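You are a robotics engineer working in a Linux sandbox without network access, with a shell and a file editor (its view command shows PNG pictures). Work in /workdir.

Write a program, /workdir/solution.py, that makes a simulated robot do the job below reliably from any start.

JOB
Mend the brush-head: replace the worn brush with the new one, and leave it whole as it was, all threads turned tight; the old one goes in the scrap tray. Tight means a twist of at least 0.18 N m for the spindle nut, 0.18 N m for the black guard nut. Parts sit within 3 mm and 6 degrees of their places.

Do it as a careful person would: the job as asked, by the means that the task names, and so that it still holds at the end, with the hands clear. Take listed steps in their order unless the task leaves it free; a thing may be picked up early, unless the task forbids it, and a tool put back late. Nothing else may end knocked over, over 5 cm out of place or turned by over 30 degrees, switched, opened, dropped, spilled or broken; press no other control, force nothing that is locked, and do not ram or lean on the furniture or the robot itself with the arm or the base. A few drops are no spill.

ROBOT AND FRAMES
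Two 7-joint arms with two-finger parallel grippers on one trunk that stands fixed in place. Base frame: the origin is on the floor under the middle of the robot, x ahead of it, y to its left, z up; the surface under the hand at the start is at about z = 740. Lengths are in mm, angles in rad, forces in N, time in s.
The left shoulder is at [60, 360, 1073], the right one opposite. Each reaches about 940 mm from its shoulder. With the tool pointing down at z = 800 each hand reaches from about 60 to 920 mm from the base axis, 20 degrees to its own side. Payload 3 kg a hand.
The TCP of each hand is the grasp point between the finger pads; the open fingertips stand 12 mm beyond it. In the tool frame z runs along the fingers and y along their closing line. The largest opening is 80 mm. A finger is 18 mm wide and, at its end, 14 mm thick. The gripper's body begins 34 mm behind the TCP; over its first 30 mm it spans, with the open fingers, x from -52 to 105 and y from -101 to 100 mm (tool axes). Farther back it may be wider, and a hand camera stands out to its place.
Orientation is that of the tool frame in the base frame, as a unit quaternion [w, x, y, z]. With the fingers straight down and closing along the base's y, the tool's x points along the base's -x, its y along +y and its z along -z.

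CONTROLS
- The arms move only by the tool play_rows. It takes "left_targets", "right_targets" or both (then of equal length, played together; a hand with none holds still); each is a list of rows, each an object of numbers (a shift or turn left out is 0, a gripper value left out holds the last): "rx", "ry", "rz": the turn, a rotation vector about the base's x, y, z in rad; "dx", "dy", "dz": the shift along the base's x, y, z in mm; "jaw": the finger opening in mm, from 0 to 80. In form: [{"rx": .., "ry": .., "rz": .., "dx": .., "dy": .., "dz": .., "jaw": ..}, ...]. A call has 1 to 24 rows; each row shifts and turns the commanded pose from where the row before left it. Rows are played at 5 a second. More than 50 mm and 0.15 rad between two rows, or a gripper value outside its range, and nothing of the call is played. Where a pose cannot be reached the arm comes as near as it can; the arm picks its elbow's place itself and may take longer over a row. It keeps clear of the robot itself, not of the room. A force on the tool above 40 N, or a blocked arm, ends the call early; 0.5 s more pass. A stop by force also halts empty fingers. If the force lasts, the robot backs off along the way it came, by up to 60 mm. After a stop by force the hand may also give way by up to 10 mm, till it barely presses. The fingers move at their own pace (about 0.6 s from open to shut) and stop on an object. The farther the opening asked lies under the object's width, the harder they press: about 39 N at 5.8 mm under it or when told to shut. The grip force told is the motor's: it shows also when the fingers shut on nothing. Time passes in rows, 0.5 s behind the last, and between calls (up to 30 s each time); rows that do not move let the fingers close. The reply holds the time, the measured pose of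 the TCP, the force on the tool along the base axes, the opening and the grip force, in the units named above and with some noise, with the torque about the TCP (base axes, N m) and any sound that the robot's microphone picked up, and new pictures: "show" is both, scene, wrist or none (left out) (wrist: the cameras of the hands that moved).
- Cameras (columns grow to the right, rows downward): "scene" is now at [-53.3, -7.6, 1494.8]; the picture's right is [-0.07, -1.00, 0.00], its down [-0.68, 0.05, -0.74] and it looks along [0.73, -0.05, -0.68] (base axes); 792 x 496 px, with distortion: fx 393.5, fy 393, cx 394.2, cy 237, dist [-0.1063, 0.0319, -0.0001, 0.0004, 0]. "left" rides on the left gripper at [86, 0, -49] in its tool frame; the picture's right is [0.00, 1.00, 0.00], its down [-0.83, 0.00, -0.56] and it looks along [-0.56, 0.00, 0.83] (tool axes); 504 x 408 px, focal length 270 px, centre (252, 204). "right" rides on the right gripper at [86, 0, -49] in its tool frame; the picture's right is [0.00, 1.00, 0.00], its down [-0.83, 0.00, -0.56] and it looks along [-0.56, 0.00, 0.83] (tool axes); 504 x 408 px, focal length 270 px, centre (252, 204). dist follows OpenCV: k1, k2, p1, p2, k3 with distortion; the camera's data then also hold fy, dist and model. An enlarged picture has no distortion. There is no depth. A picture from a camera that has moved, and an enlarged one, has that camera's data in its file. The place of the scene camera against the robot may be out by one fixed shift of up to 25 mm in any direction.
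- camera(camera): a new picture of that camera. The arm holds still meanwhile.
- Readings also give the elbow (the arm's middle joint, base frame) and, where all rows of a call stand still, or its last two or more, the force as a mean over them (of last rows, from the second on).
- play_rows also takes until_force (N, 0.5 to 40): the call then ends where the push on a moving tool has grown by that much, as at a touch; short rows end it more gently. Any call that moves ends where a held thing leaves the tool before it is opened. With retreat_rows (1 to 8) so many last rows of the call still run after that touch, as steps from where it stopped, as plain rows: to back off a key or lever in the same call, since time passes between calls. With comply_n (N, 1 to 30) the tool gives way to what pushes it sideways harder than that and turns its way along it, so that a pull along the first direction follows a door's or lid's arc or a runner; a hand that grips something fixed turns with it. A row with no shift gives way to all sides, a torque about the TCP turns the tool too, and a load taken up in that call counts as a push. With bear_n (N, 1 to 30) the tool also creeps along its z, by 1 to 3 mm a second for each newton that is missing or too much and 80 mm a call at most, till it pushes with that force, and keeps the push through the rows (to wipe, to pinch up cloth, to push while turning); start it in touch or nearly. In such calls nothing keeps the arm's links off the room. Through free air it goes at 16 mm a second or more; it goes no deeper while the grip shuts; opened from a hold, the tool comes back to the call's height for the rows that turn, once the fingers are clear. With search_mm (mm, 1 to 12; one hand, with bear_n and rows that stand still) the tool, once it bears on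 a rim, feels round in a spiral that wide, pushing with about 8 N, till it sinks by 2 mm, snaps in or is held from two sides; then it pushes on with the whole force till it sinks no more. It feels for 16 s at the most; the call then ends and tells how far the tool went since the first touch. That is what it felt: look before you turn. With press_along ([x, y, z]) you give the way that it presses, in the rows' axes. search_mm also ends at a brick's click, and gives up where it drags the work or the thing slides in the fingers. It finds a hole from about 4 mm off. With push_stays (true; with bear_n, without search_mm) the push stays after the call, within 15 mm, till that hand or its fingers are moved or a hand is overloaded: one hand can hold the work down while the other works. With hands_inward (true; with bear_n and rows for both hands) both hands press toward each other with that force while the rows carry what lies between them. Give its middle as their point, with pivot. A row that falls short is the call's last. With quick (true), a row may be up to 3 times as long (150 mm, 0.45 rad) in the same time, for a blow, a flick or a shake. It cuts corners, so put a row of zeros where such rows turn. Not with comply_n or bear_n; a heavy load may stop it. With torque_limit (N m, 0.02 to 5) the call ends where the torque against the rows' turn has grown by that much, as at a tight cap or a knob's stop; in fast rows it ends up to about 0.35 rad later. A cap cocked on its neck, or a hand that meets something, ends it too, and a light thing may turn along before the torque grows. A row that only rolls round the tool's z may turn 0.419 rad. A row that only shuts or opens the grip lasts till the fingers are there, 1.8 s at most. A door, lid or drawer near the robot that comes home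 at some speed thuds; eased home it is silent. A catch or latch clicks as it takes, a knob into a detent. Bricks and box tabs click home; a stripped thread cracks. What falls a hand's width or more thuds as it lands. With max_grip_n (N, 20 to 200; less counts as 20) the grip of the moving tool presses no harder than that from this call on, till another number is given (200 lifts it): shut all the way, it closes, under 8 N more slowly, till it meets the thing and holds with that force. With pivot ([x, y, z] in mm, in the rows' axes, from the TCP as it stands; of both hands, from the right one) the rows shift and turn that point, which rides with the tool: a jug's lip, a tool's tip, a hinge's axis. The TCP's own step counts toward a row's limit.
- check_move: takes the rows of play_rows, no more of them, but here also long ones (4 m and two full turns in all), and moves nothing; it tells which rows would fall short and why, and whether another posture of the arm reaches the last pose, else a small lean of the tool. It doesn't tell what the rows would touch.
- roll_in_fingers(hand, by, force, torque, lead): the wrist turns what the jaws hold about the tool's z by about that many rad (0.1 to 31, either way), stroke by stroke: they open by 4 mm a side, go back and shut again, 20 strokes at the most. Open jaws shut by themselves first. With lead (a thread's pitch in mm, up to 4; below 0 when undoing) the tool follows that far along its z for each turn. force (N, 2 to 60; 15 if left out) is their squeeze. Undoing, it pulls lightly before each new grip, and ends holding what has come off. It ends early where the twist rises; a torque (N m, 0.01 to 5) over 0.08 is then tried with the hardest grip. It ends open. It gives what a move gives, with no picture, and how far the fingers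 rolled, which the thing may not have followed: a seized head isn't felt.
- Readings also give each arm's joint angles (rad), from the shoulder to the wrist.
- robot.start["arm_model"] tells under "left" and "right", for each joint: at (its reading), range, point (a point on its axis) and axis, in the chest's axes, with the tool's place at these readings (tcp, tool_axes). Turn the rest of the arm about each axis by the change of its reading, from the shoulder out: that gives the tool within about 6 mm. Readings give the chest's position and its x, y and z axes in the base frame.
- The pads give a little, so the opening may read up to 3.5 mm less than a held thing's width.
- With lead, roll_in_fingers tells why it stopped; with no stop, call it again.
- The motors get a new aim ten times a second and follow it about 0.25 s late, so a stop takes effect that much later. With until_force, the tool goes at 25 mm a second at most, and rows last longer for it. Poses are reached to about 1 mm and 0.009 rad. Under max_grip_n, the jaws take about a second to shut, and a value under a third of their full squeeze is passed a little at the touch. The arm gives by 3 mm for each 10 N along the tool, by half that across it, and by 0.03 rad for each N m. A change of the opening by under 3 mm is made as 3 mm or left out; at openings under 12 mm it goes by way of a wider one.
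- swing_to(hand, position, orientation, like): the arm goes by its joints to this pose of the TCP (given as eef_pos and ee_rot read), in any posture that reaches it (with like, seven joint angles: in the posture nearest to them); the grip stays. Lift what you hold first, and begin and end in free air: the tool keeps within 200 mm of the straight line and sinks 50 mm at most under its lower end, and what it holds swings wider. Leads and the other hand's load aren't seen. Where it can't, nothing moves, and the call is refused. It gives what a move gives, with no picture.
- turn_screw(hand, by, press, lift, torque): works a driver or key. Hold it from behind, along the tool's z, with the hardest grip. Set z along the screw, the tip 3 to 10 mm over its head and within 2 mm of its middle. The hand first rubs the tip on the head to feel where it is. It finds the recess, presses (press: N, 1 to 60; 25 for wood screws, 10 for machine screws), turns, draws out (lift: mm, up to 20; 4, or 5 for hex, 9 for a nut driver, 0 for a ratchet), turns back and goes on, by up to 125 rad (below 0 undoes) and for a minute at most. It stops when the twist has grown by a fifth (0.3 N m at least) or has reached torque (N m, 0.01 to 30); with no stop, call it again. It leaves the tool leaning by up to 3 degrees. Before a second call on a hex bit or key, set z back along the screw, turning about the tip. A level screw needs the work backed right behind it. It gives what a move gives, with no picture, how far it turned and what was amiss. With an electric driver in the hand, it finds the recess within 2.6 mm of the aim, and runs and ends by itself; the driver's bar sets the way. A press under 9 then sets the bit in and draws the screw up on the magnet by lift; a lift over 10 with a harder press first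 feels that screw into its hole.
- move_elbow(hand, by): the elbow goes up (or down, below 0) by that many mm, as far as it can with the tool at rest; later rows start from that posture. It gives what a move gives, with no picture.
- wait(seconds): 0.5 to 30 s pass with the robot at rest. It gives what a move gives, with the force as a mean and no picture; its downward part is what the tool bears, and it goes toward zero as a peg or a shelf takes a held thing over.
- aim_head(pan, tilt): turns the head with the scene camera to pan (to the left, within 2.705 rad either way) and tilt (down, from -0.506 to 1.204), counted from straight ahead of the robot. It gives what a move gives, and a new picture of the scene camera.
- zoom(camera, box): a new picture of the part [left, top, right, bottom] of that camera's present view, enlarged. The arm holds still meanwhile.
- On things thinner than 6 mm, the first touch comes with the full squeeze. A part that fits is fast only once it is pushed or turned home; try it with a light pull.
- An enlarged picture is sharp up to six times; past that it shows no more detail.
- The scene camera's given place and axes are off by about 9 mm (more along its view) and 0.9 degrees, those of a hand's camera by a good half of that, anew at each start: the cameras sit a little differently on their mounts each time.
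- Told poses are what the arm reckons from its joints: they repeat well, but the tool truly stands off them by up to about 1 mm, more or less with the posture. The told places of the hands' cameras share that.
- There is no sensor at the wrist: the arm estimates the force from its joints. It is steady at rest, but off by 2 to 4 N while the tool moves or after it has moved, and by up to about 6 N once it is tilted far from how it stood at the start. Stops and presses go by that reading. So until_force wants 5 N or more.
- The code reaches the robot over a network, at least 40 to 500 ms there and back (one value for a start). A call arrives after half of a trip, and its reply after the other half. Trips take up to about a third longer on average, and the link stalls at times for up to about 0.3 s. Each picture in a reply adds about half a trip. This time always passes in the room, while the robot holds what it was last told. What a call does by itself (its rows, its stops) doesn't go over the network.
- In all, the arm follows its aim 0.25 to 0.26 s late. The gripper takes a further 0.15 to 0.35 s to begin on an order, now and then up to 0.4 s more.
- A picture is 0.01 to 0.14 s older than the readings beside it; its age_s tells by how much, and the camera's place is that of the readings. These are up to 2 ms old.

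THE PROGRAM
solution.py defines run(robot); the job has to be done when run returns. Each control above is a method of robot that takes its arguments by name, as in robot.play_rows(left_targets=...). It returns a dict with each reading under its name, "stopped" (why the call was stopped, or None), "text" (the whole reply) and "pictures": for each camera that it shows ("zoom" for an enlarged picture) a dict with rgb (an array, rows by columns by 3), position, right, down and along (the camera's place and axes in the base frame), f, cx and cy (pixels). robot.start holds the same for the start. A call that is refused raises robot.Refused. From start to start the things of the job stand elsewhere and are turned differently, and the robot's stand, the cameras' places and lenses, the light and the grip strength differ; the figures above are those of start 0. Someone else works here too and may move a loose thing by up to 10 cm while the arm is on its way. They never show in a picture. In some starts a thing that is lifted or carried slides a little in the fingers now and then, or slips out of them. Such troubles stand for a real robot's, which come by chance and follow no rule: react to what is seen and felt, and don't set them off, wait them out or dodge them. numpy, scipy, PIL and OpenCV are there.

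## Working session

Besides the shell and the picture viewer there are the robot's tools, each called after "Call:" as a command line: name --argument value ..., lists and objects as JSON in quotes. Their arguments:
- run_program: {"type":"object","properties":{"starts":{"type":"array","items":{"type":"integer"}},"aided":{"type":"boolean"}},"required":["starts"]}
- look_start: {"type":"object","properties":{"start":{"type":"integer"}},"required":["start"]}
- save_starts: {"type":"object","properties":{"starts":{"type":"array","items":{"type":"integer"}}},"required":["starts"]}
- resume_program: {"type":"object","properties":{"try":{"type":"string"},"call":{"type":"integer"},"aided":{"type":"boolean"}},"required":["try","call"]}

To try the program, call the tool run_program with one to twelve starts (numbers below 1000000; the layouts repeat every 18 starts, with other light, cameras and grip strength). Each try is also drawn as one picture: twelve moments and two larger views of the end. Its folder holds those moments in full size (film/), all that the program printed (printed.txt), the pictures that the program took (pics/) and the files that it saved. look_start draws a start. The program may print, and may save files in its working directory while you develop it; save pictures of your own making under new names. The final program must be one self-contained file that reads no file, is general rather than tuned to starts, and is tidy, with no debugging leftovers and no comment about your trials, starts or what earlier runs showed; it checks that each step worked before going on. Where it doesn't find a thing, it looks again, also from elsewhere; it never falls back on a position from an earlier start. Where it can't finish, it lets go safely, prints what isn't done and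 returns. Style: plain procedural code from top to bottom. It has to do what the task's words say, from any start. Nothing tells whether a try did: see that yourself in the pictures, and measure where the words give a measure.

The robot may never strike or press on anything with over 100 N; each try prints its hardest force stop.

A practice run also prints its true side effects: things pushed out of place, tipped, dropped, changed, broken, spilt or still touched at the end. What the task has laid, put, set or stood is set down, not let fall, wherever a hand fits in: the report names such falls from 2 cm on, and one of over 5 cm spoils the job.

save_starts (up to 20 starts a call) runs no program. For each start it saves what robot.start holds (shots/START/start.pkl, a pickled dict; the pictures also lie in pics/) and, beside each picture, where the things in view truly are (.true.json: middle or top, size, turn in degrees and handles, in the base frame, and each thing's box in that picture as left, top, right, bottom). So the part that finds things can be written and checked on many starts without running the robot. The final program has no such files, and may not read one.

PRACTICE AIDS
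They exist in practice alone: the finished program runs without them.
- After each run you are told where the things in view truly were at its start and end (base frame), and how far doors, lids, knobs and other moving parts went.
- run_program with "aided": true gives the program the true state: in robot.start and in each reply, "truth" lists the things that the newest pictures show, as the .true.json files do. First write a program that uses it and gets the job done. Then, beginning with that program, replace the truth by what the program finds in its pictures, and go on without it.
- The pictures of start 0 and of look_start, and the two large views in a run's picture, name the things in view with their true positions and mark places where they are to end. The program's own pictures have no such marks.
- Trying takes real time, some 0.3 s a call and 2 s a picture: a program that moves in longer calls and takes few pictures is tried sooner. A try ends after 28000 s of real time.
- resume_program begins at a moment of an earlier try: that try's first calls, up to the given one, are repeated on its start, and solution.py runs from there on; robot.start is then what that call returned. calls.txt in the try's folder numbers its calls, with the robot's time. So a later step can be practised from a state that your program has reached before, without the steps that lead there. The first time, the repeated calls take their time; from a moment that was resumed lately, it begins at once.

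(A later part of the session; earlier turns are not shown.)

```bash
cd /workdir; sed -n 330,760p dev/main.py
```

```text
    return rows + rows_to(hand, over, yaw, lean, bank)


def raise_elbow(hand):
    """Long turns of the wrist swing the elbow aside, where the shoulder may run into its stops."""
    joints = reading(hand, "joint angles")
    if abs(np.sin(joints[1]) * np.sin(joints[2])) > 0.25 and abs(S.aim[hand].lean) < 0.3:
        middle = bearing(hand, tcp(hand)) + SIDE[hand] * np.pi / 4
        yaw = np.clip(S.aim[hand].yaw, middle - 1, middle + 1)
        move(hand, rows_up(hand) + rows_to(hand, yaw=yaw, roll=0.4))
        S.reply = S.robot.move_elbow(hand=hand, by=150)
        dbg("elbow", joints, reading(hand, "joint angles"), S.reply["stopped"])  #D


def swing(hand, point, axes, posture):
    """Goes by the joints to a pose in free air, in the posture nearest to the given one."""
    S.reply = S.robot.swing_to(hand=hand, position=point.tolist(), like=[float(angle) for angle in posture],
                               orientation=np.roll(Rotation.from_matrix(axes).as_quat(), 1).tolist())
    dbg("SWING", reading(hand, "joint angles"), S.reply["stopped"])  #D
    adopt_pose(hand)


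def rest(hand):
    """Takes a hand out of the way of the work and of the other arm, into an easy posture."""
    home = np.array([450.0, -470.0 * SIDE[hand], 1100.0])
    if np.linalg.norm(tcp(hand) - home) < 20:
        return
    rows = rows_up(hand)
    if abs(S.aim[hand].lean) > 0.02 or S.aim[hand].bank:
        rows += rows_to(hand, within(hand, S.aim[hand].point, 700) + UP * 50, lean=0.0)
    rows += rows_to(hand, yaw=np.clip(S.aim[hand].yaw, -1.5, 1.5), roll=0.4)
    arrived = play(hand, rows + rows_across(hand, home, 0.0))
    if not arrived:
        play(hand, rows_to(hand, np.r_[tcp(hand)[:2], home[2] - 50]))
        if tcp(hand)[2] < travel_level(hand) - 10:
            raise Setback(f"the {hand} hand cannot rise")
    if not arrived or np.abs(reading(hand, "joint angles")[[0, 2, 4]]).max() > 1.2:
        swing(hand, home, tool_axes(0.0, 0.0), S.robot.start[f"{hand}_joint angles"])


def travel(hand, point, yaw, lean=0.0, gap=None, bank=0.0, gently=False):
    """Goes up, over and down to a pose; where there is little room, the way down is felt."""
    rest(OTHER[hand])
    if np.linalg.norm((point - tcp(hand))[:2]) > 100:
        raise_elbow(hand)
    rows = rows_over(hand, point, yaw, lean, bank)
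    if gap is not None:
        rows[-1]["jaw"] = min(80.0, float(gap))
    move(hand, rows)
    if lean > 1.3 and reading(hand, "joint angles")[5] < 0:     # with the wrist bent back the forearm would sink
        move(hand, rows_to(hand, np.r_[point[:2], TABLE_Z + 380]))
        swing(hand, tcp(hand), measured_axes(hand), FLAT_POSTURE)
    if gently and feel_to(hand, point, 12, step=5):
        raise Setback(f"the {hand} hand met something on its way down")
    if S.aim[hand].point[2] - point[2] > 2:
        move(hand, rows_to(hand, point, step=35))


def can_travel(hand, point, yaw, lean, bank=0.0):
    """Asks the robot whether the arm can go that way."""
    rest(OTHER[hand])
    aim = copy(S.aim[hand])
    rows = rows_over(hand, point, yaw, lean, bank) + rows_to(hand, point)
    S.aim[hand] = aim
    merged = []
    for steps in np.array_split([[row.get(key, 0) for key in ROW_KEYS] for row in rows], min(len(rows), 12)):
        turn = Rotation.identity()
        for step in steps:
            turn = Rotation.from_rotvec(step[3:]) * turn
        merged.append(dict(zip(ROW_KEYS, np.r_[steps[:, :3].sum(0), turn.as_rotvec()].tolist())))
    return "every row is in reach" in S.robot.check_move(**{hand + "_targets": merged})["text"]


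# ---------------------------------------------------------------- seeing

def corrected(picture, mount):
    """The picture's camera, shifted and turned by the correction of its mount."""
    left, _, right = np.linalg.svd(np.column_stack([picture[key] for key in ("right", "down", "along")]))
    axes = left @ right
    return SimpleNamespace(rgb=picture["rgb"], f=picture["f"], middle=np.array([picture["cx"], picture["cy"]]),
                           centre=picture["position"] + axes @ mount[:3],
                           axes=axes @ Rotation.from_rotvec(mount[3:]).as_matrix())


def photograph(hand, box=None):
    """A picture from a hand's camera, or an enlarged part of one, without its colour cast."""
    if box is None:
        picture = S.robot.camera(camera=hand)["pictures"][hand]
    else:
        picture = S.robot.zoom(camera=hand, box=box)["pictures"]["zoom"]
    return dict(picture, rgb=(picture["rgb"] / S.tint[hand]).astype(np.float32))


def look(hand, box=None):
    return corrected(photograph(hand, box), S.mount[hand])


def project(view, points):
    local = (points - view.centre) @ view.axes
    return view.middle + view.f * local[..., :2] / np.maximum(local[..., 2:], 1.0)


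def on_level(view, point, z):
    """Where the line of sight to a point crosses a height."""
    return view.centre + (point - view.centre) * (z - view.centre[2]) / (point[2] - view.centre[2])


def flatten(view, centre, cells, cell):
    """The picture laid on a level square round the centre; what the camera does not see is black."""
    steps = np.arange(-cells, cells + 1) * cell
    x, y = np.meshgrid(steps, steps)
    pixels = project(view, centre + np.dstack([x, y, 0 * x])).astype(np.float32)
    return cv2.remap(view.rgb, pixels[..., 0], pixels[..., 1], cv2.INTER_CUBIC).clip(0)


def coloured(image, colour):
    red, green, blue = np.moveaxis(np.log(image + 5.0), -1, 0)
    low_r, high_r, low_b, high_b = COLOURS[colour]
    return ((low_r < red - green) & (red - green < high_r) & (low_b < blue - green) & (blue - green < high_b)
            & (image.max(-1) > 0))


def painted(image, colour):
    """Where the image may show a part of this colour; metal glares white at times."""
    return coloured(image, colour) | (image.min(-1) > 200) & (colour in ("brass", "grey"))


def edges_in(image):
    """The strength of the edge at each pixel, and that times the cosine and sine of its doubled direction."""
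    smooth = cv2.GaussianBlur(np.log(image + 15), (0, 0), 1.0)
    gx, gy = cv2.Sobel(smooth, -1, 1, 0) / 8, cv2.Sobel(smooth, -1, 0, 1) / 8
    strength = np.sqrt((gx * gx + gy * gy).mean(2))
    return strength, np.dstack([(gx * gx - gy * gy).mean(2), (2 * gx * gy).mean(2)]) / (strength[..., None] + 1e-9)


def annulus(radius, width):
    """A ring-shaped filter and the direction of each of its cells."""
    size = int(np.ceil(radius + 3 * width))
    x, y = np.meshgrid(*[np.arange(-size, size + 1)] * 2)
    weights = np.exp(-0.5 * ((np.hypot(x, y) - radius) / width) ** 2)
    return weights / weights.sum(), np.arctan2(y, x), size


def match_map(view, near, reach, cell, rings, paint=None):
    """For each cell round a point, how well the picture shows these circular edges and this colour there."""
    cells = int(round(reach / cell))
    score = 0.0
    for radius, depth in rings:
        weights, angle, rim = annulus(radius / cell, 0.8)
        strength, doubled = edges_in(flatten(view, near - UP * depth, cells + rim, cell))
        ring = (cv2.filter2D(doubled[..., 0] / (strength + 0.04), -1, weights * np.cos(2 * angle))
                + cv2.filter2D(doubled[..., 1] / (strength + 0.04), -1, weights * np.sin(2 * angle)))
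        score = score + ring[rim:-rim, rim:-rim] / len(rings)
    if paint:
        colour, radius, depth = paint
        weights, _, rim = annulus(radius / cell, 1.5 / cell)
        mask = painted(flatten(view, near - UP * depth, cells + rim, cell), colour).astype(np.float32)
        score = score * np.minimum(1, 0.2 + 1.3 * cv2.filter2D(mask, -1, weights)[rim:-rim, rim:-rim])
    return score


def peaks(score, near, cell, count):
    """The best local maxima of a match map, as (score, point)."""
    inner = (score == cv2.dilate(score, np.ones((7, 7), np.uint8)))[1:-1, 1:-1]
    found = []
    for row, column in sorted(np.argwhere(inner) + 1, key=lambda at: -score[at[0], at[1]])[:count]:
        lines = score[row, column - 1:column + 2], score[row - 1:row + 2, column]
        fine = [0.5 * (a - c) / min(a - 2 * b + c, -1e-9) for a, b, c in lines]
        found.append((score[row, column], near + np.r_[(np.array([column, row]) + fine - len(score) // 2) * cell, 0]))
    return found or [(0.0, near)]


def best_match(view, near, reach, cell, rings, paint=None):
    return peaks(match_map(view, near, reach, cell, rings, paint), near, cell, 1)[0]


def sharpen(view, point, rings):
    """The middle of the bore, to a fraction of a millimetre."""
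    return best_match(view, point, 2.5, 0.25, rings[:1])[1]


def best_pair(view, near, reach, part):
    """Two matches about as far apart as the posts: their score, their middle and the direction between them."""
    found = peaks(match_map(view, near, reach + POST_U, 0.7, part.rings, part.paint), near, 0.7, 12)
    pairs = [(min(a, b), p, q) for i, (a, p) in enumerate(found) for b, q in found[:i]
             if abs(np.linalg.norm(p - q) - 2 * POST_U) < 20]
    if not pairs:
        return 0.0, near, 0.0
    score, p, q = max(pairs, key=lambda pair: pair[0])
    p, q = sharpen(view, p, part.rings), sharpen(view, q, part.rings)
    middle = view.centre + ((p + q) / 2 - view.centre) * 2 * POST_U / np.linalg.norm(p - q)
    return score, middle, np.arctan2(*(q - p)[1::-1])


# ---------------------------------------------------------------- finding the head

def blob_in_scene(picture, colour, height):
    """Rough place of the largest patch of a colour that a scene picture shows within the arms' reach."""
    _, _, stats, centres = cv2.connectedComponentsWithStats(
        cv2.morphologyEx(coloured(picture["rgb"].astype(np.float32), colour).astype(np.uint8),
                         cv2.MORPH_CLOSE, np.ones((5, 5), np.uint8)))
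    view = corrected(picture, np.zeros(6))
    lens = np.array([[picture["f"], 0, picture["cx"]], [0, picture["fy"], picture["cy"]], [0, 0, 1]])
    for label in np.argsort(-stats[1:, cv2.CC_STAT_AREA]) + 1:
        ray = view.axes @ np.r_[cv2.undistortPoints(centres[label][None, None], lens, picture["dist"]).ravel(), 1]
        point = view.centre + ray * (TABLE_Z + height - view.centre[2]) / ray[2]
        if stats[label, cv2.CC_STAT_AREA] >= 40 and point[0] > 250 and span(nearer_hand(point), point) < 920:
            return point
    return None


def learn_tint(hand):
    """Takes the grey mat in front of the head as the measure of this camera's colour cast."""
    strip = flatten(look(hand), to_base(S.head[hand], (0, -70, MAT_H)), 50, 5.0)[np.r_[0:22, 79:101], 44:57]
    strip = strip[strip.min(-1) > 0]
    if len(strip) > 50:
        S.tint[hand] = S.tint[hand] * np.median(strip / strip[:, 1:2], axis=0)
    dbg("tint", hand, S.tint[hand], len(strip))  #D


def find_head():
    """Finds the green brush in the scene picture, then the pair of black nuts with a hand's camera."""
    nut = PARTS["left nut"]
    for pan, tilt in ((None, None), (0.0, 0.75), (0.4, 0.8), (-0.4, 0.8)):
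        reply = S.robot.camera(camera="scene") if pan is None else S.robot.aim_head(pan=pan, tilt=tilt)
        rough = blob_in_scene(reply["pictures"]["scene"], "green", 100)
        dbg("rough", rough, true("green"))  #D
        if rough is None:
            continue
        hand = nearer_hand(rough)
        S.head[hand] = np.r_[rough[:2], TABLE_Z, 0.0]
        for u, v in ((0, -10), (40, -60), (-40, 30)):
            travel(hand, within(hand, to_base(S.head[hand], (u, v, 295)), 760), 0.0, gap=80)
            learn_tint(hand)
            score, middle, direction = best_pair(look(hand), to_base(S.head[hand], (0, 0, nut.seat[2])), 90, nut)
            dbg("pair", score, middle, np.degrees(wrap(direction + np.pi / 2, np.pi)))  #D
            if score > 0.3:
                head = np.r_[middle - UP * nut.seat[2], wrap(direction + np.pi / 2, np.pi)]
                S.head = {name: head.copy() for name in SIDE}
                return hand
    raise NotFound("the brush-head was not found")


def sight_marks(view, head, reach):
    """The base's screws and the seated black nuts that a picture shows, as (place, pixel)."""
    marks = [(place, SCREW_RINGS, 0.5) for place in SCREWS]
    marks += [(PARTS[name].seat, PARTS[name].rings, 0.3) for name in ("left nut", "right nut") if name in S.seated]
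    sightings = []
    for place, rings, least in marks:
        score, point = best_match(view, to_base(head, place), reach, 0.5, rings)
        pixel = project(view, sharpen(view, point, rings))
        if score > least and np.all(np.abs(pixel - view.middle) < view.middle - 8):
            sightings.append((place, pixel))
    return sightings


def fit_sightings(hand, pictures, sightings, head_slack, mount_slack):
    """Fits the head's pose and the camera's mount to the sightings. Returns each sighting's miss in pixels."""
    start = np.r_[S.head[hand], S.mount[hand]]
    slack = np.r_[head_slack, mount_slack]

    def misses(change):
        values = start + change * slack
        views = [corrected(picture, values[4:]) for picture in pictures]
        return np.array([project(view, to_base(values[:4], place)) - pixel
                         for view, seen in zip(views, sightings) for place, pixel in seen]).reshape(-1, 2)

    change = np.zeros(10)
    for loss, scale in (("soft_l1", 1.0), ("cauchy", 0.7)):
        change = least_squares(lambda x: np.r_[misses(x).ravel(), 0.3 * x], change, loss=loss, f_scale=scale).x
    values = start + change * slack
    S.head[hand], S.mount[hand] = values[:4], values[4:]
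    return np.linalg.norm(misses(change), axis=1)


def calibrate(hand):
    """Looks at the head from several sides, to learn where it stands and how this hand's camera sits."""
    side = SIDE[hand]
    poses = [(20, -50, 270, 0, 0), (40, 0, 215, 0, 0), (78, 0, 212, 90, 0), (40, 0, 215, 180, 0),
             (60, -10, 215, 170, 45), (0, -10, 245, 175, 45)]
    spares = [(0, -30, 230, 30, 0), (60, -30, 225, 135, 0), (20, -70, 215, 160, 45)]
    head_slack, mount_slack = [10, 10, 5, 0.05], [6, 6, 8, 0.01, 0.01, 0.01]
    pictures, sightings = [], []
    for u, v, h, yaw, lean in poses + spares:
        head = S.head[hand]
        point = within(hand, to_base(head, (side * u, v, h)), 830 if lean else 785)
        travel(hand, point, head[3] + side * np.radians(yaw), np.radians(lean), gap=80)
        if not pictures:
            learn_tint(hand)
        pictures.append(photograph(hand))
        sightings.append(sight_marks(corrected(pictures[-1], S.mount[hand]), head, 20))
        misses = fit_sightings(hand, pictures, sightings, head_slack, mount_slack)
        if len(pictures) >= len(poses):
            sightings = [sight_marks(corrected(picture, S.mount[hand]), S.head[hand], 3) for picture in pictures]
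            misses = fit_sightings(hand, pictures, sightings, head_slack, mount_slack)
            dbg("CAL", hand, [len(s) for s in sightings], S.head[hand], np.degrees(S.head[hand][3]).round(2), S.mount[hand] * [1, 1, 1, 1000, 1000, 1000], np.sqrt(np.mean(misses ** 2)).round(2), misses.max().round(1), true("green"))  #D
            if np.sum(misses < 1.2) >= 15:
                return
    raise Setback(f"the {hand} camera does not see the head clearly")


def refresh_head(hand, picture):
    """Follows small shifts of the head. Tells whether the picture showed enough of it."""
    before = S.head[hand].copy()
    for reach, least in ((3, 2), (15, 3)):
        seen = sight_marks(corrected(picture, S.mount[hand]), before, reach)
        misses = fit_sightings(hand, [picture], [seen], [reach, reach, 0, reach / 600], np.zeros(6))
        dbg("refresh", hand, (S.head[hand] - before) * [1, 1, 1, 78], misses.round(1))  #D
        if np.sum(misses < 1.5) >= least:
            return True
        S.head[hand] = before.copy()
    return False


def check_head(hand, point, yaw, lean, gap=None):
    """Goes to a pose over the head and takes its bearings anew, from farther back if need be."""
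    travel(hand, point, yaw, lean, gap)
    picture = photograph(hand)
    if not refresh_head(hand, picture):
        for u, v in ((0, -40), (SIDE[hand] * 50, -110)):
            travel(hand, to_base(S.head[hand], (u, v, 250)), yaw, lean)
            if refresh_head(hand, photograph(hand)):
                break
        else:
            raise Setback("the head's screws are not to be seen")
    return picture


# ---------------------------------------------------------------- finding loose things

def spot(hand, name, reach):
    """Looks for a part that lies flat near its known place and notes where it is. Tells whether it was seen."""
    part, near, view = PARTS[name], S.loose[name].top, look(hand)
    if name == "guard":
        score, point, yaw = best_pair(view, near, reach, part)
        known = yaw_of(S.loose[name].axes)
        point, yaw = on_level(view, point, near[2]), known + wrap(yaw - known, np.pi)
    else:
        score, point = best_match(view, near, reach, 0.5, part.rings, part.paint)
        point, yaw = sharpen(view, point, part.rings), 0.0
    dbg("spot", name, round(float(score), 2), point - near, to_head(S.head[hand], point), np.degrees(yaw).round(1), true(name), point)  #D
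    seen = score > (0.2 if np.linalg.norm(point - near) < 4 else 0.35)
    if seen:
        S.loose[name] = upright(point, yaw)
    return seen


def survey_poses(first):
    """Poses from which the hands' cameras see a point and then the whole bench, the nearer parts first."""
    def pose(hand, place, turn):
        point = within(hand, to_base(S.head[hand], (*place, 270)), 770)
        yaw = S.head[hand][3] + SIDE[hand] * np.radians(turn)
        return hand, point, yaw, point + turn_z(yaw) @ [80.0, 0, 0]

    stops = [(30, -200, 0), (240, -90, 0), (260, -240, 0), (130, 30, 180), (100, -150, 180), (330, 0, 180),
             (480, -180, 0), (60, 90, 90), (300, -220, 180)]
    poses = [pose(hand, (SIDE[hand] * u, v), turn) for hand in SIDE for u, v, turn in stops]
    hand = nearer_hand(first)
    above = pose(hand, to_head(S.head[hand], first)[:2] - [0, 10], 0)
    return [above] + sorted(poses, key=lambda found: np.linalg.norm((found[3] - first)[:2]))


def spot_tray(view, hand, near):
    """The middle of the yellow tray's rim, if the picture shows all of it."""
    near = np.r_[near[:2], S.head[hand][2] + TRAY_RIM_H]
    mask = coloured(flatten(view, near, 125, 2.0), "yellow").astype(np.uint8)
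    mask = cv2.morphologyEx(cv2.morphologyEx(mask, cv2.MORPH_OPEN, np.ones((2, 2))), cv2.MORPH_CLOSE, np.ones((5, 5)))
    for contour in cv2.findContours(mask, cv2.RETR_EXTERNAL, cv2.CHAIN_APPROX_SIMPLE)[0]:
        middle, size, _ = cv2.minAreaRect(contour)
        if 2 * min(size) > 115 and 2 * max(size) < 160:
            dbg("tray", to_head(S.head[hand], near + np.r_[(np.array(middle) - 125) * 2, 0]), size)  #D
            return near + np.r_[(np.array(middle) - 125) * 2, 0]
    return None


def find_tray():
    for hand, point, yaw, middle in survey_poses(to_base(S.head["right"], (240, -60, 0))):
        travel(hand, point, yaw, gap=80)
        S.tray = spot_tray(look(hand), hand, middle)
        if S.tray is not None:
            return
    raise NotFound("the scrap tray was not found")


# ---------------------------------------------------------------- finding a part however it lies

def edges_of(name):
    """Samples of a part's edges about its middle: points, tangents and the normals of the faces that meet there."""
    part = PARTS[name]
    radial = np.array([turn_z(angle)[:, 0] for angle in np.arange(16) * np.pi / 8])
    samples = []

    def add(points, outward, depth, facing, convex=True):
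        face = UP * facing
        points = points + UP * (part.tall / 2 - depth)
        samples.append(np.broadcast_arrays(points, np.cross(UP, outward), face, outward if convex else face))

    for depth, facing in ((0, 1), (part.tall, -1)):
        for u in (-POST_U, POST_U) if name == "guard" else (0,):
            add(radial * part.rings[0][0] + [u, 0, 0], radial, depth, facing, False)
        for radius, *ends in part.drums:
            add(radial * (radius - 0.3), radial, ends[facing < 0], facing)
            if radius > 40:
                add(radial * 22, radial, ends[facing < 0], facing, False)
        for sign in (-1, 1) if name == "guard" else ():
            along, across = sign * np.eye(3)[:2]
            add(np.linspace(-90, 90, 16)[:, None] * along + 24 * across, across, depth, facing)
            add(np.linspace(-20, 20, 8)[:, None] * across + 95 * along, along, depth, facing)
            add(np.linspace(-45, 45, 16)[:, None] * along + (22 + 2 * facing) * across, across, -8, 1, facing > 0)
    if part.thread:         # the lines of its knurl
        samples.append(np.broadcast_arrays(radial * (part.radius - 0.3) + UP * 2, UP, radial, radial))
    return np.concatenate(samples, axis=1).astype(np.float32)


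def outline(name, pose):
    """Points on the edges of a part that has this pose."""
    return pose.top + (edges_of(name)[0] - UP * PARTS[name].tall / 2) @ pose.axes.T


def evidence(view, name, near, blur):
    """A picture blurred by so many mm at a point: its scale, and per pixel the edge there and the part's colour."""
    scale = min(1.0, 1.2 * np.linalg.norm(near - view.centre) / (view.f * blur))
    image = cv2.resize(view.rgb, None, fx=scale, fy=scale, interpolation=cv2.INTER_AREA)
    strength, doubled = edges_in(image)
    colour = painted(image, PARTS[name].paint[0]) & ~(coloured(image, "mat") & (image.min(-1) < 180))
    return scale, np.dstack([doubled / (cv2.dilate(strength, np.ones((3, 3))) + 0.025)[..., None], colour])


def agreement(name, edges, views, fields, middles, turns):
    """For each of many poses: the length of the part's visible edges, and how much of them and its colour shows."""
    points, tangents, faces, flanks = edges
```

```bash
cd /workdir; sed -n 760,1200p dev/main.py
```

```text
    points, tangents, faces, flanks = edges
    body = 0.72 * points[np.hypot(*points[:, :2].T) > 0.9 * PARTS[name].radius]
    shown = total = colour = 0.0
    for view, (scale, field) in zip(views, fields):
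        def sample(local):
            pixels = ((view.middle + view.f * local[..., :2] / local[..., 2:] + 0.5) * scale - 0.5).astype(np.float32)
            return np.moveaxis(cv2.remap(field, pixels, None, cv2.INTER_LINEAR), -1, 0)

        eye = np.einsum("nij,ni->nj", turns, view.centre - middles).astype(np.float32)[:, None]
        rays = eye - points
        visible = np.maximum((rays * faces).sum(2), (rays * flanks).sum(2)) > 0
        for radius, *ends in PARTS[name].drums:
            a, b = [np.maximum(0, (PARTS[name].tall / 2 - depth - points[:, 2]) / rays[..., 2]) for depth in ends]
            nearest = -(rays * points)[..., :2].sum(2) / (rays[..., :2] ** 2).sum(2)
            nearest = np.clip(nearest, np.minimum(a, b), np.maximum(a, b))[..., None]
            visible &= (a == b) | (np.linalg.norm((points + nearest * rays)[..., :2], axis=2) > radius - 0.5)
        to_camera = (turns.transpose(0, 2, 1) @ view.axes).astype(np.float32)
        local, along = -rays @ to_camera, tangents @ to_camera
        x, y = np.moveaxis(along[..., :2] - local[..., :2] / local[..., 2:] * along[..., 2:], -1, 0)
        cosine, sine, _ = sample(local)
        length = np.hypot(x, y) + 1e-6
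        shown = shown + (visible * np.maximum((y * y - x * x) * cosine - 2 * x * y * sine, 0) / length).sum(1)
        total = total + (visible * length).sum(1)
        colour = colour + sample((body - eye) @ to_camera)[2].mean(1) / len(views)
    return total, shown / total, colour


def refine(name, views, levels, middles, turns):
    """The best pose that a random search from coarse to fine finds from these starting poses."""
    edges = edges_of(name)
    for blur, fields in levels:
        for _ in range(2):
            length, score, colour = agreement(name, edges, views, fields, middles, turns)
            merits = length * (score * np.minimum(1, 0.4 + 0.8 * colour) - 0.25)
            kept = np.repeat(np.argsort(-merits)[:25], 12)
            best = SimpleNamespace(merit=merits[kept[0]], quality=(score * colour)[kept[0]],
                                   middle=middles[kept[0]], axes=turns[kept[0]])
            steps = blur * S.random.normal(0, 1, (2, 300, 3)) * np.tile(np.linspace(0, 1, 12), 25)[:, None]
            middles = middles[kept] + steps[0]
            levers = np.sqrt((edges[0] ** 2).sum(1).mean() - (edges[0] ** 2).mean(0))
            turns = turns[kept] @ Rotation.from_rotvec(steps[1] / levers).as_matrix()
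    return best


def fit_pose(name, views, near):
    """The pose near a point that best explains the pictures; the part may lie either way up or on its side."""
    part, random, count = PARTS[name], S.random, 2000
    levels = [(blur, [evidence(view, name, near, blur) for view in views])
              for blur in np.geomspace(max(2.5, edges_of(name)[0].max() / 9), 0.4, 7)]
    fits = []
    for tilt in (0, 0.3, np.pi / 2, np.pi):
        turns = Rotation.from_euler("ZX", np.c_[random.uniform(-np.pi, np.pi, count), np.full(count, tilt)])
        turns = (Rotation.from_rotvec(random.normal(0, 0.15, (count, 3))) * turns).as_matrix()
        middles = near + random.normal(0, [3 + part.radius / 5, 3 + part.radius / 5, 12], (count, 3))
        middles += turns[:, :, 0] * random.uniform(-80, 80, (count, 1)) * (name == "guard")
        fits.append(refine(name, views, levels, middles, turns))
    for first, flip in product((2, 3, 3), (1, -1)):
        rough = max(fits, key=lambda fit: fit.merit)
        wobble = random.normal(0, [0.2, 0.05, 0.03] if name == "guard" else 0.25, (2 * count, 3))
        turns = rough.axes * [1, flip, flip] @ Rotation.from_rotvec(wobble).as_matrix()
        middles = rough.middle + random.normal(0, [3, 3, 5], wobble.shape)
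        fits.append(refine(name, views, levels[first:], middles, turns))
    S.fits = [(round(float(f.merit)), round(float(np.degrees(np.arccos(f.axes[2, 2]))))) for f in fits]  #D
    return max(fits, key=lambda fit: fit.merit * (1.2 if fit.axes[2, 2] < 0 else 1))    # undersides show fewer edges


def is_plausible(hand, name, fit):
    """Tells whether a fit lies over the bench, where neither the base nor another part is."""
    for other, pose in other_parts(hand, name).items():
        x, y, z = (fit.middle - pose.top) @ pose.axes
        if np.hypot(x, y) < 12 and -PARTS[other].tall < z < 0:
            return False
    u, v, h = to_head(S.head[hand], fit.middle)
    return h > (BASE_H if abs(u) < 100 and abs(v) < 50 else -3)


def suspects(hand, name, view, middle):
    """Places at which a picture shows something of the part's size and colour, the likeliest first."""
    part, head = PARTS[name], S.head[hand]
    cell, rings, paint = part.radius / 6, [(0.97 * part.radius, 0)], (*part.paint[:2], 0)
    levels = [(np.r_[middle[:2], head[2] + MAT_H + 0.7 * part.tall], 240, 1.0)]
    levels += [(to_base(head, (0, 0, height)), 110, 0.9) for height in (70, 115, 160)]
    found = []
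    for near, reach, weight in levels:
        for score, point in peaks(match_map(view, near, reach, cell, rings, paint), near, cell, 20):
            u, v, h = to_head(head, point)
            if any(np.linalg.norm(on_level(view, point, pose.top[2] - 5) - pose.top) < 12
                   for other, pose in other_parts(hand, name).items() if other != "guard"):
                score /= 2
            above_fingers = project(view, point)[1] < 1.33 * view.middle[1]
            if score > 0.22 and above_fingers and (abs(v) < 65 if h > 60 else v < 180 or u > 40):
                found.append((np.linalg.norm((point - S.loose[name].top)[:2]) / 1000 - score * weight, point))
    return [point for _, point in sorted(found, key=lambda entry: entry[0])]


def views_round(hand, name, near):
    """Enlarged pictures of a place from several sides."""
    size = 125 if name == "guard" else 1.3 * PARTS[name].radius + 25
    views = []
    for turn in (-50, 20, 90, 160):
        yaw = bearing(hand, near) + SIDE[hand] * np.radians(turn)
        point = np.r_[near[:2], max(travel_level(hand), near[2] + 40 + size)] - turn_z(yaw) @ [30.0, 0, 0]
        travel(hand, within(hand, point, 780), yaw, gap=80)
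        axes = measured_axes(hand)
        camera = corrected(S.robot.start["pictures"][hand], np.zeros(6))
        camera.centre, camera.axes = tcp(hand) + axes @ S.rig[hand].centre, axes @ S.rig[hand].axes
        pixel = project(camera, near)
        half = camera.f * size / ((near - camera.centre) @ camera.axes[:, 2])
        if np.all(np.abs(pixel - camera.middle) < camera.middle - half / 3):
            box = np.r_[np.maximum(pixel - half, 0), np.minimum(pixel + half, camera.rgb.shape[1::-1])]
            views.append(look(hand, [int(edge) for edge in box]))
    return views


def note_pose(name, fit):
    """Enters a fitted part as seated or loose."""
    part, hand, axes = PARTS[name], fit.hand, fit.axes
    if name != "guard":
        axis = axes[:, 2] * (np.sign(axes[2, 2]) if name == "spacer" else 1)
        axes = Rotation.from_euler("ZY", [np.arctan2(axis[1], axis[0]), np.arccos(np.clip(axis[2], -1, 1))]).as_matrix()
    elif axes[:, 0] @ S.loose[name].axes[:, 0] < 0:     # its ends look alike: take the nearer way round
        axes = axes * [-1, -1, 1]
    top = fit.middle + axes[:, 2] * part.tall / 2
    *aside, rise = top - seat(hand, name)
    off_seat = np.hypot(*aside) + POST_U * skew(hand, name, axes)
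    S.loose[name] = upright(top, yaw_of(axes))
    if axes[2, 2] > 0.99 and lies_flat(name):
        top[2] = floor_under(hand, top)[2] + part.tall
    elif axes[2, 2] > 0.99 and off_seat < 4 and rise < 2.5 + (part.thread[1] if part.thread else 0):
        del S.loose[name]
        S.seated[name] = max(rise, 0.0) if part.thread else 0.0
    elif axes[2, 2] < 0.997:
        S.loose[name].axes = axes


def examine(name, near):
    """Looks closely at a place and fits the part there. Returns the fit, or None if it makes no sense."""
    for _ in range(2):
        hand = nearer_hand(near)
        views = views_round(hand, name, near)
        if len(views) < 2:
            return None
        fit = fit_pose(name, views, near)
        record(hand, name, views, near, fit)  #D
        if fit.quality < 0.2 or np.linalg.norm(fit.middle - near) < 20:
            break
        near = fit.middle
    fit.hand = hand
    return fit if is_plausible(hand, name, fit) else None


def locate(name):
    """Searches for a loose part, beginning where it was last known to be, and finds out how it lies."""
    tried, doubtful = [], []
    for count, (hand, point, yaw, middle) in enumerate(survey_poses(S.loose[name].top)):
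        if count > 5 and any(fit.quality > 0.27 for fit in doubtful):
            break
        travel(hand, point, yaw, gap=80)
        places = suspects(hand, name, look(hand), middle)
        dbg("suspects", name, [to_head(S.head[hand], p).round() for p in places[:4]], true(name))  #D
        for place in places[:3 if len(tried) < 8 else 1]:
            if all(np.linalg.norm(place - other) > 15 for other in tried):
                tried.append(place)
                fit = examine(name, place)
                if fit and fit.quality > 0.37:
                    return note_pose(name, fit)
                if fit and fit.quality > 0.2:
                    doubtful.append(fit)
    if not doubtful:
        raise NotFound(f"the {name} was not found")
    note_pose(name, max(doubtful, key=lambda fit: fit.quality))


# ---------------------------------------------------------------- choosing a grasp

def fill(boxes):
    """Points that fill boxes given as (low x, high x, low y, high y, low z, high z)."""
    grids = [np.meshgrid(*[np.linspace(low, high, int((high - low) / 9) + 2) for low, high in np.reshape(box, (3, 2))])
             for box in boxes]
    return np.vstack([np.stack(grid, -1).reshape(-1, 3) for grid in grids])


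# The gripper's body, its camera and the wrist, in the tool's frame.
GRIPPER = fill([(-24, 24, -102, 102, -50, -34), (-32, 32, -104, 104, -130, -50), (-52, -24, -18, 18, -100, -40),
                (24, 105, -18, 18, -100, -36), (-52, 52, -90, 90, -260, -110)])


def obstacles(hand, name):
    """Everything but the named part, as upright blocks (u, v, half length, half width, top, turn)."""
    head = S.head[hand]
    blocks = [(0, 0, 900, 900, 0, 0), (0, MAT_FRONT_V + 150, 360, 150, MAT_H, 0), (0, 0, 108, 58, BASE_H, 0),
              (0, 0, 6, 6, SPINDLE_H, 0), (POST_U, 0, 6, 6, POST_H, 0), (-POST_U, 0, 6, 6, POST_H, 0)]
    blocks += [(u, v, 13, 13, 24, 0) for u in (-104, 104) for v in (-54, 54)]       # the stops at the base's corners
    blocks += [(-190, 270, 220, 100, 265, 0)]                                       # the leaflet
    if S.tray is not None:
        u, v, _ = to_head(head, S.tray)
        blocks += [(u + shift, v, 3, 65, TRAY_RIM_H, 0) for shift in (-63, 63)]
        blocks += [(u, v + shift, 65, 3, TRAY_RIM_H, 0) for shift in (-63, 63)]
    for other, pose in other_parts(hand, name).items():
        u, v, top = to_head(head, pose.top)
        if other == "guard":
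            turn = yaw_of(pose.axes) - head[3] + np.pi / 2
            blocks.append((u, v, 95, 24, top, turn))
            blocks += [(u - rib * np.sin(turn), v + rib * np.cos(turn), 49, 2, top + 8, turn) for rib in (-22, 22)]
        for radius, depth, _ in PARTS[other].drums:
            if radius > 20:
                blocks += [(u, v, 0.95 * radius, 0.4 * radius, top - depth, k * np.pi / 4) for k in range(4)]
            elif depth == 0:
                blocks.append((u, v, radius, radius, top, 0))
    return blocks


def distance_to(block, places):
    """How far the nearest of these places is from a block; inside it, how deep, below zero."""
    u, v, length, width, height, turn = block
    local = (places - [u, v, 0]) @ turn_z(turn)
    gaps = np.c_[np.abs(local[:, :2]) - [length, width], local[:, 2] - height]
    return (np.linalg.norm(np.maximum(gaps, 0), axis=1) + np.minimum(gaps.max(1), 0)).min()


def clearance(hand, name, point, axes, gap, foot):
    """How far, up to 8 mm, the open gripper stays from other things; its fingers may come down to the part's foot."""
    head = S.head[hand]
    fingers = fill([(-9, 9, gap / 2, gap / 2 + 15, -34, 12), (-9, 9, -gap / 2 - 15, -gap / 2, -34, 12)])
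    points = to_head(head, point + np.vstack([fingers, GRIPPER]) @ axes.T)
    least = 8.0
    for block in obstacles(hand, name):
        height = block[4]
        low = points if head[2] + height > foot + 3 else points[len(fingers):]
        low = low[low[:, 2] < height + 8]
        if len(low):
            distance = distance_to(block, low)
            least = min(least, distance - 10 * (distance < 1 and height > 100))     # the shafts must not be grazed
    return least


def finger_depth(lean):
    """How far under the TCP the fingers' lowest corners are."""
    return 12 * np.cos(lean) + 9 * abs(np.sin(lean))


def grip_point(name, top, lean):
    """Where the TCP goes to take an upright part."""
    return top + UP * (finger_depth(lean) - PARTS[name].sink)


def wrist_allows(hand, point, yaw, lean):
    """Keeps the last joint off its ends and a slanted tool well off the line of the forearm."""
    angle = np.degrees(SIDE[hand] * (yaw - bearing(hand, point)))
    most = 162 - 0.12 * max(0, 650 - span(hand, point)) if lean > 0.1 else 180
    return -90 <= angle <= most and span(hand, point) > 250 and in_reach(hand, point, yaw, lean)


def easy_yaw(hand, lean):
    return S.head[hand][3] + SIDE[hand] * (np.pi if lean > 0.1 else np.pi / 2)


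def righting(name, top, axis, lean):
    """For a part with this top and axis in the tool's frame: the lean that sets it down best, and the tilt left.

    A part let go with that tilt topples the right way up, or, if it is a nut, at least onto its side.
    """
    wanted = wrap(np.arctan2(axis[0], -axis[2]) - 0.35) + 0.35
    best = np.clip(wanted, BACKWARD, np.radians(90 if top[0] < -5 else 62))
    left = abs(wanted - best)
    return (best, left) if left < np.radians(104 if PARTS[name].radius < 20 else 73) else (lean, np.pi)


def grasps(hand, name, leans, shifts):
    """The ways in which a hand may close on a loose part as it lies, each with its merit."""
    part, pose = PARTS[name], S.loose[name]
    axis = pose.axes[:, 2]
    foot = outline(name, pose)[:, 2].min()
    on_side = abs(axis[2]) < 0.6
    if on_side and name == "guard":
        return
    if on_side:
        normal = pose.axes[:, 0] * np.sign(pose.axes[2, 0])
        crown, sink = pose.top - axis * 5 + normal * part.radius, part.radius + 8
    elif axis[2] > 0:
        normal, crown, sink = axis, pose.top, part.sink
    else:
        normal, crown, sink = -axis, pose.top - axis * part.tall, np.clip(part.tall - 2, 8, 13)
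    for lean, shift in product(leans, shifts if name == "guard" or axis[2] < -0.6 else [0]):
        width, gap = part.width, part.gap + 4
        bite = sink + (8 if name == "guard" and axis[2] > 0 and abs(shift) < 45 else 0)      # with the guard's ribs
        if name != "guard" and axis[2] < 0.6:
            width = 2 * np.sqrt(part.radius ** 2 - max(0, abs(shift) - 8) ** 2)
            gap = min(80, 2 * part.radius + 12)
        liked = easy_yaw(hand, lean)
        for yaw in (yaw_of(pose.axes) + np.pi * np.arange(-2, 3) if on_side or name == "guard"
                    else liked + np.radians(np.arange(-270, 271, 10))):
            _, y, z = normal @ turn_z(yaw)
            bank = np.arctan2(-y, z)
            axes = tool_axes(yaw, lean, bank)
            slant = np.arctan2(axes[:, 0] @ normal, -axes[:, 2] @ normal)
            point = crown + normal * (finger_depth(slant) - sink) + np.cross(normal, axes[:, 1]) * shift
            if -0.6 < slant < 1.0 and wrist_allows(hand, point, yaw, lean):
                room = clearance(hand, name, point, axes, gap, foot)
                left = righting(name, (pose.top - point) @ axes, axis @ axes, lean)[1]
                failures = sum(np.linalg.norm(point - old.point) < 15 and abs(wrap(yaw - old.yaw, np.pi)) < 0.5
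                               and abs(lean - old.lean) < 0.3 for old in S.failed)
                swaps_ends = name == "guard" and axis[2] > 0 > SIDE[hand] * np.cos(yaw - yaw_of(pose.axes))
                merit = (room - 5 * (left + failures + swaps_ends + (bite < 6)) - 1.5 * abs(yaw - liked)
                         - 2 * abs(slant) - 3 * abs(bank) - abs(shift) / 50 - span(hand, point) / 300)
                yield SimpleNamespace(hand=hand, point=point, yaw=yaw, lean=lean, bank=bank, normal=normal,
                                      width=width, gap=gap, bite=bite, room=room, merit=merit)


def best_of(options, least_room):
    """The pose with the most merit that has room enough and that the arm can get to; None if there is none."""
    options = sorted((option for option in options if option.room > least_room), key=lambda option: -option.merit)
    for option in options[:25]:
        if can_travel(option.hand, option.point, option.yaw, option.lean, option.bank):
            dbg("best of", len(options), [o is option for o in options].index(True), option.hand, to_head(S.head[option.hand], option.point), np.degrees([option.yaw, option.lean, option.bank]).round(), "room", round(option.room, 1), "merit", round(option.merit, 1))  #D
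            return option
    dbg("none of", len(options))  #D
    return None


def work_pose(hand, name):
    """Yaw and lean with which this hand meets the part's seat."""
    yaw, lean, point = S.head[hand][3], PARTS[name].lean, seat(hand, name)
    if lean:
        return yaw + SIDE[hand] * np.pi, lean
    if name == "guard":
        return yaw + SIDE[hand] * np.pi / 2, 0.0
    return yaw, 0.0 if in_reach(hand, point + UP * 45, yaw, 0.0) else OUTREACH


def stroke_ends(hand, name, lean):
    """The yaws between which the wrist turns a nut; the second is the farther anticlockwise."""
    middle = bearing(hand, seat(hand, name))
    if lean:
        return middle - np.pi / 3, middle + np.pi / 3
    middle += SIDE[hand] * np.pi / 4
    return middle - 0.75 * np.pi, middle + 0.75 * np.pi


# ---------------------------------------------------------------- taking and setting down

def place_in_hand(hand, name, picture):
    """Where the held part's bore is against the TCP, in axes that turn with the yaw; None if not seen."""
    part, axes = PARTS[name], measured_axes(hand)
    frame = turn_z(yaw_of(axes))
    expected = tcp(hand) - grip_point(name, np.zeros(3), S.aim[hand].lean) - frame[:, 0] * POST_U * (name == "guard")
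    view = corrected(dict(picture, position=tcp(hand) + axes @ S.rig[hand].centre), S.mount[hand])
    score, point = best_match(view, expected, 10, 0.4, part.rings[:2])
    dbg("in hand", name, round(float(score), 2), (sharpen(view, point, part.rings) - expected) @ frame, reading(hand, "width"), true(name), tcp(hand))  #D
    return (sharpen(view, point, part.rings) - expected) @ frame if score > 0.2 else None


def close_on(hand, name, point, width=None, slack=3.0):
    """Lowers the open fingers round a part, to within the slack of the point, and grips it."""
    if feel_to(hand, point):
        if tcp(hand)[2] > point[2] + 3 and feel_to(hand, point, 9) and tcp(hand)[2] > point[2] + slack:
            raise Setback(f"something is in the way of the {name}")
        play(hand, rows_to(hand, tcp(hand) + UP * 1.2))
    grip(hand, name, width)


def lift(hand, point):
    """Raises the held part without dragging along what it may catch on."""
    if all(feel_to(hand, point, 10, step=5) for _ in range(3)):
        abandon(f"the {S.held.name} is caught", S.held.width + 14)


def resting(floor, yaw, lean):
    """The TCP and the held part's pose when the part just rests on the floor with its middle over this point."""
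    name, tool = S.held.name, tool_axes(yaw, lean)
    axes = tool @ S.held.axes
    top = floor - UP * (edges_of(name)[0] @ axes[2]).min() + axes[:, 2] * PARTS[name].tall / 2
    return top - tool @ S.held.top, SimpleNamespace(top=top, axes=axes)


def set_down(floor, yaw, lean, gently=False):
    """Carries the held part to a place, lowers it until it rests there, lets go and draws the hand away."""
    hand, name = S.held.hand, S.held.name
    point, pose = resting(floor, yaw, lean)
    askew = pose.axes[2, 2] < 0.99
    travel(hand, point + UP * (40 if askew else 20), yaw, lean, gently=gently or askew)
    if not (feel_to(hand, point - UP * 20) or feel_to(hand, np.r_[point[:2], min(floor[2], point[2] - 30)])):
        raise Setback(f"the {name} found nothing to rest on")
    if tcp(hand)[2] > point[2] + 3:
        feel_to(hand, point - UP * 20, 8)
    dbg("set down", name, tcp(hand) - point, true(name))  #D
    S.loose[name] = pose
    let_go(hand, S.held.width + 13)
    away = rows_to(hand, S.aim[hand].point + turn_z(yaw) @ [45.0, 0, 5.0], step=5) if lean > 1.3 else []
    move(hand, away + rows_to(hand, S.aim[hand].point + UP * 55, step=10 if askew else 25))


def park():
    """Sets the held part down in front of the head and sees how it lies.

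    A part that is held askew goes to the mat's edge, over which the tool can lean farther to right it.
    """
    hand, name = S.held.hand, S.held.name
    lean, left = righting(name, S.held.top, S.held.axes[:, 2], S.aim[hand].lean)
    at_edge = left > 0.1 or lean > SLANT + 0.1
    places = [PARTS[name].spare]
    if at_edge:
        places = [(SIDE[hand] * u, MAT_FRONT_V + max(25, 1.4 * PARTS[name].radius)) for u in (190, 250, 310)]
    options = []
    for place, turn in product(places, np.radians(np.arange(-270, 271, 10))):
        floor, yaw = floor_under(hand, to_base(S.head[hand], (*place, 0))), easy_yaw(hand, lean) + turn
        point, pose = resting(floor, yaw, lean)
        if wrist_allows(hand, point, yaw, lean):
            room = clearance(hand, name, point, tool_axes(yaw, lean), min(80, S.held.width + 13), floor[2])
            merit = room - 2 * abs(turn) - (0 if at_edge else 30 * skew(hand, name, pose.axes))
            options.append(SimpleNamespace(hand=hand, point=point, yaw=yaw, lean=lean, bank=0.0, floor=floor,
                                           room=room, merit=merit))
    option = best_of(options, -15)
    if option is None:
        feel_to(hand, floor_under(hand, tcp(hand)), step=5)
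        abandon(f"the {name} had to be set down on the spot", S.held.width + 14)
    set_down(option.floor, option.yaw, lean, gently=option.room < 4)
    if not (lies_flat(name) and spot(hand, name, 30)):
        locate(name)


def freest_way(hand, name):
    """The short level shift that takes a loose part farthest from other things; a guard on edge goes sideways."""
    head, pose = S.head[hand], S.loose[name]
    body = outline(name, pose)
    walls = [block for block in obstacles(hand, name) if head[2] + block[4] > body[:, 2].min() + 3]
    angles = head[3] + np.arange(12) * np.pi / 6
    if name == "guard" and abs(pose.axes[2, 1]) > 0.8:
        angles = np.arctan2(*pose.axes[1::-1, 2]) + np.array([0, np.pi])

    def freedom(way):
        stops = [to_head(head, body + way * share) for share in (0.3, 0.6, 1.0)]
        return sum(min(distance_to(block, places) for block in walls) for places in stops) - way[0] / 3

    return max((35 * turn_z(angle)[:, 0] for angle in angles), key=freedom)


def drag(name):
    """Presses the shut fingers on a part that cannot be gripped as it lies and draws it into the open."""
    pose, options = S.loose[name], []
    body = outline(name, pose)
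```

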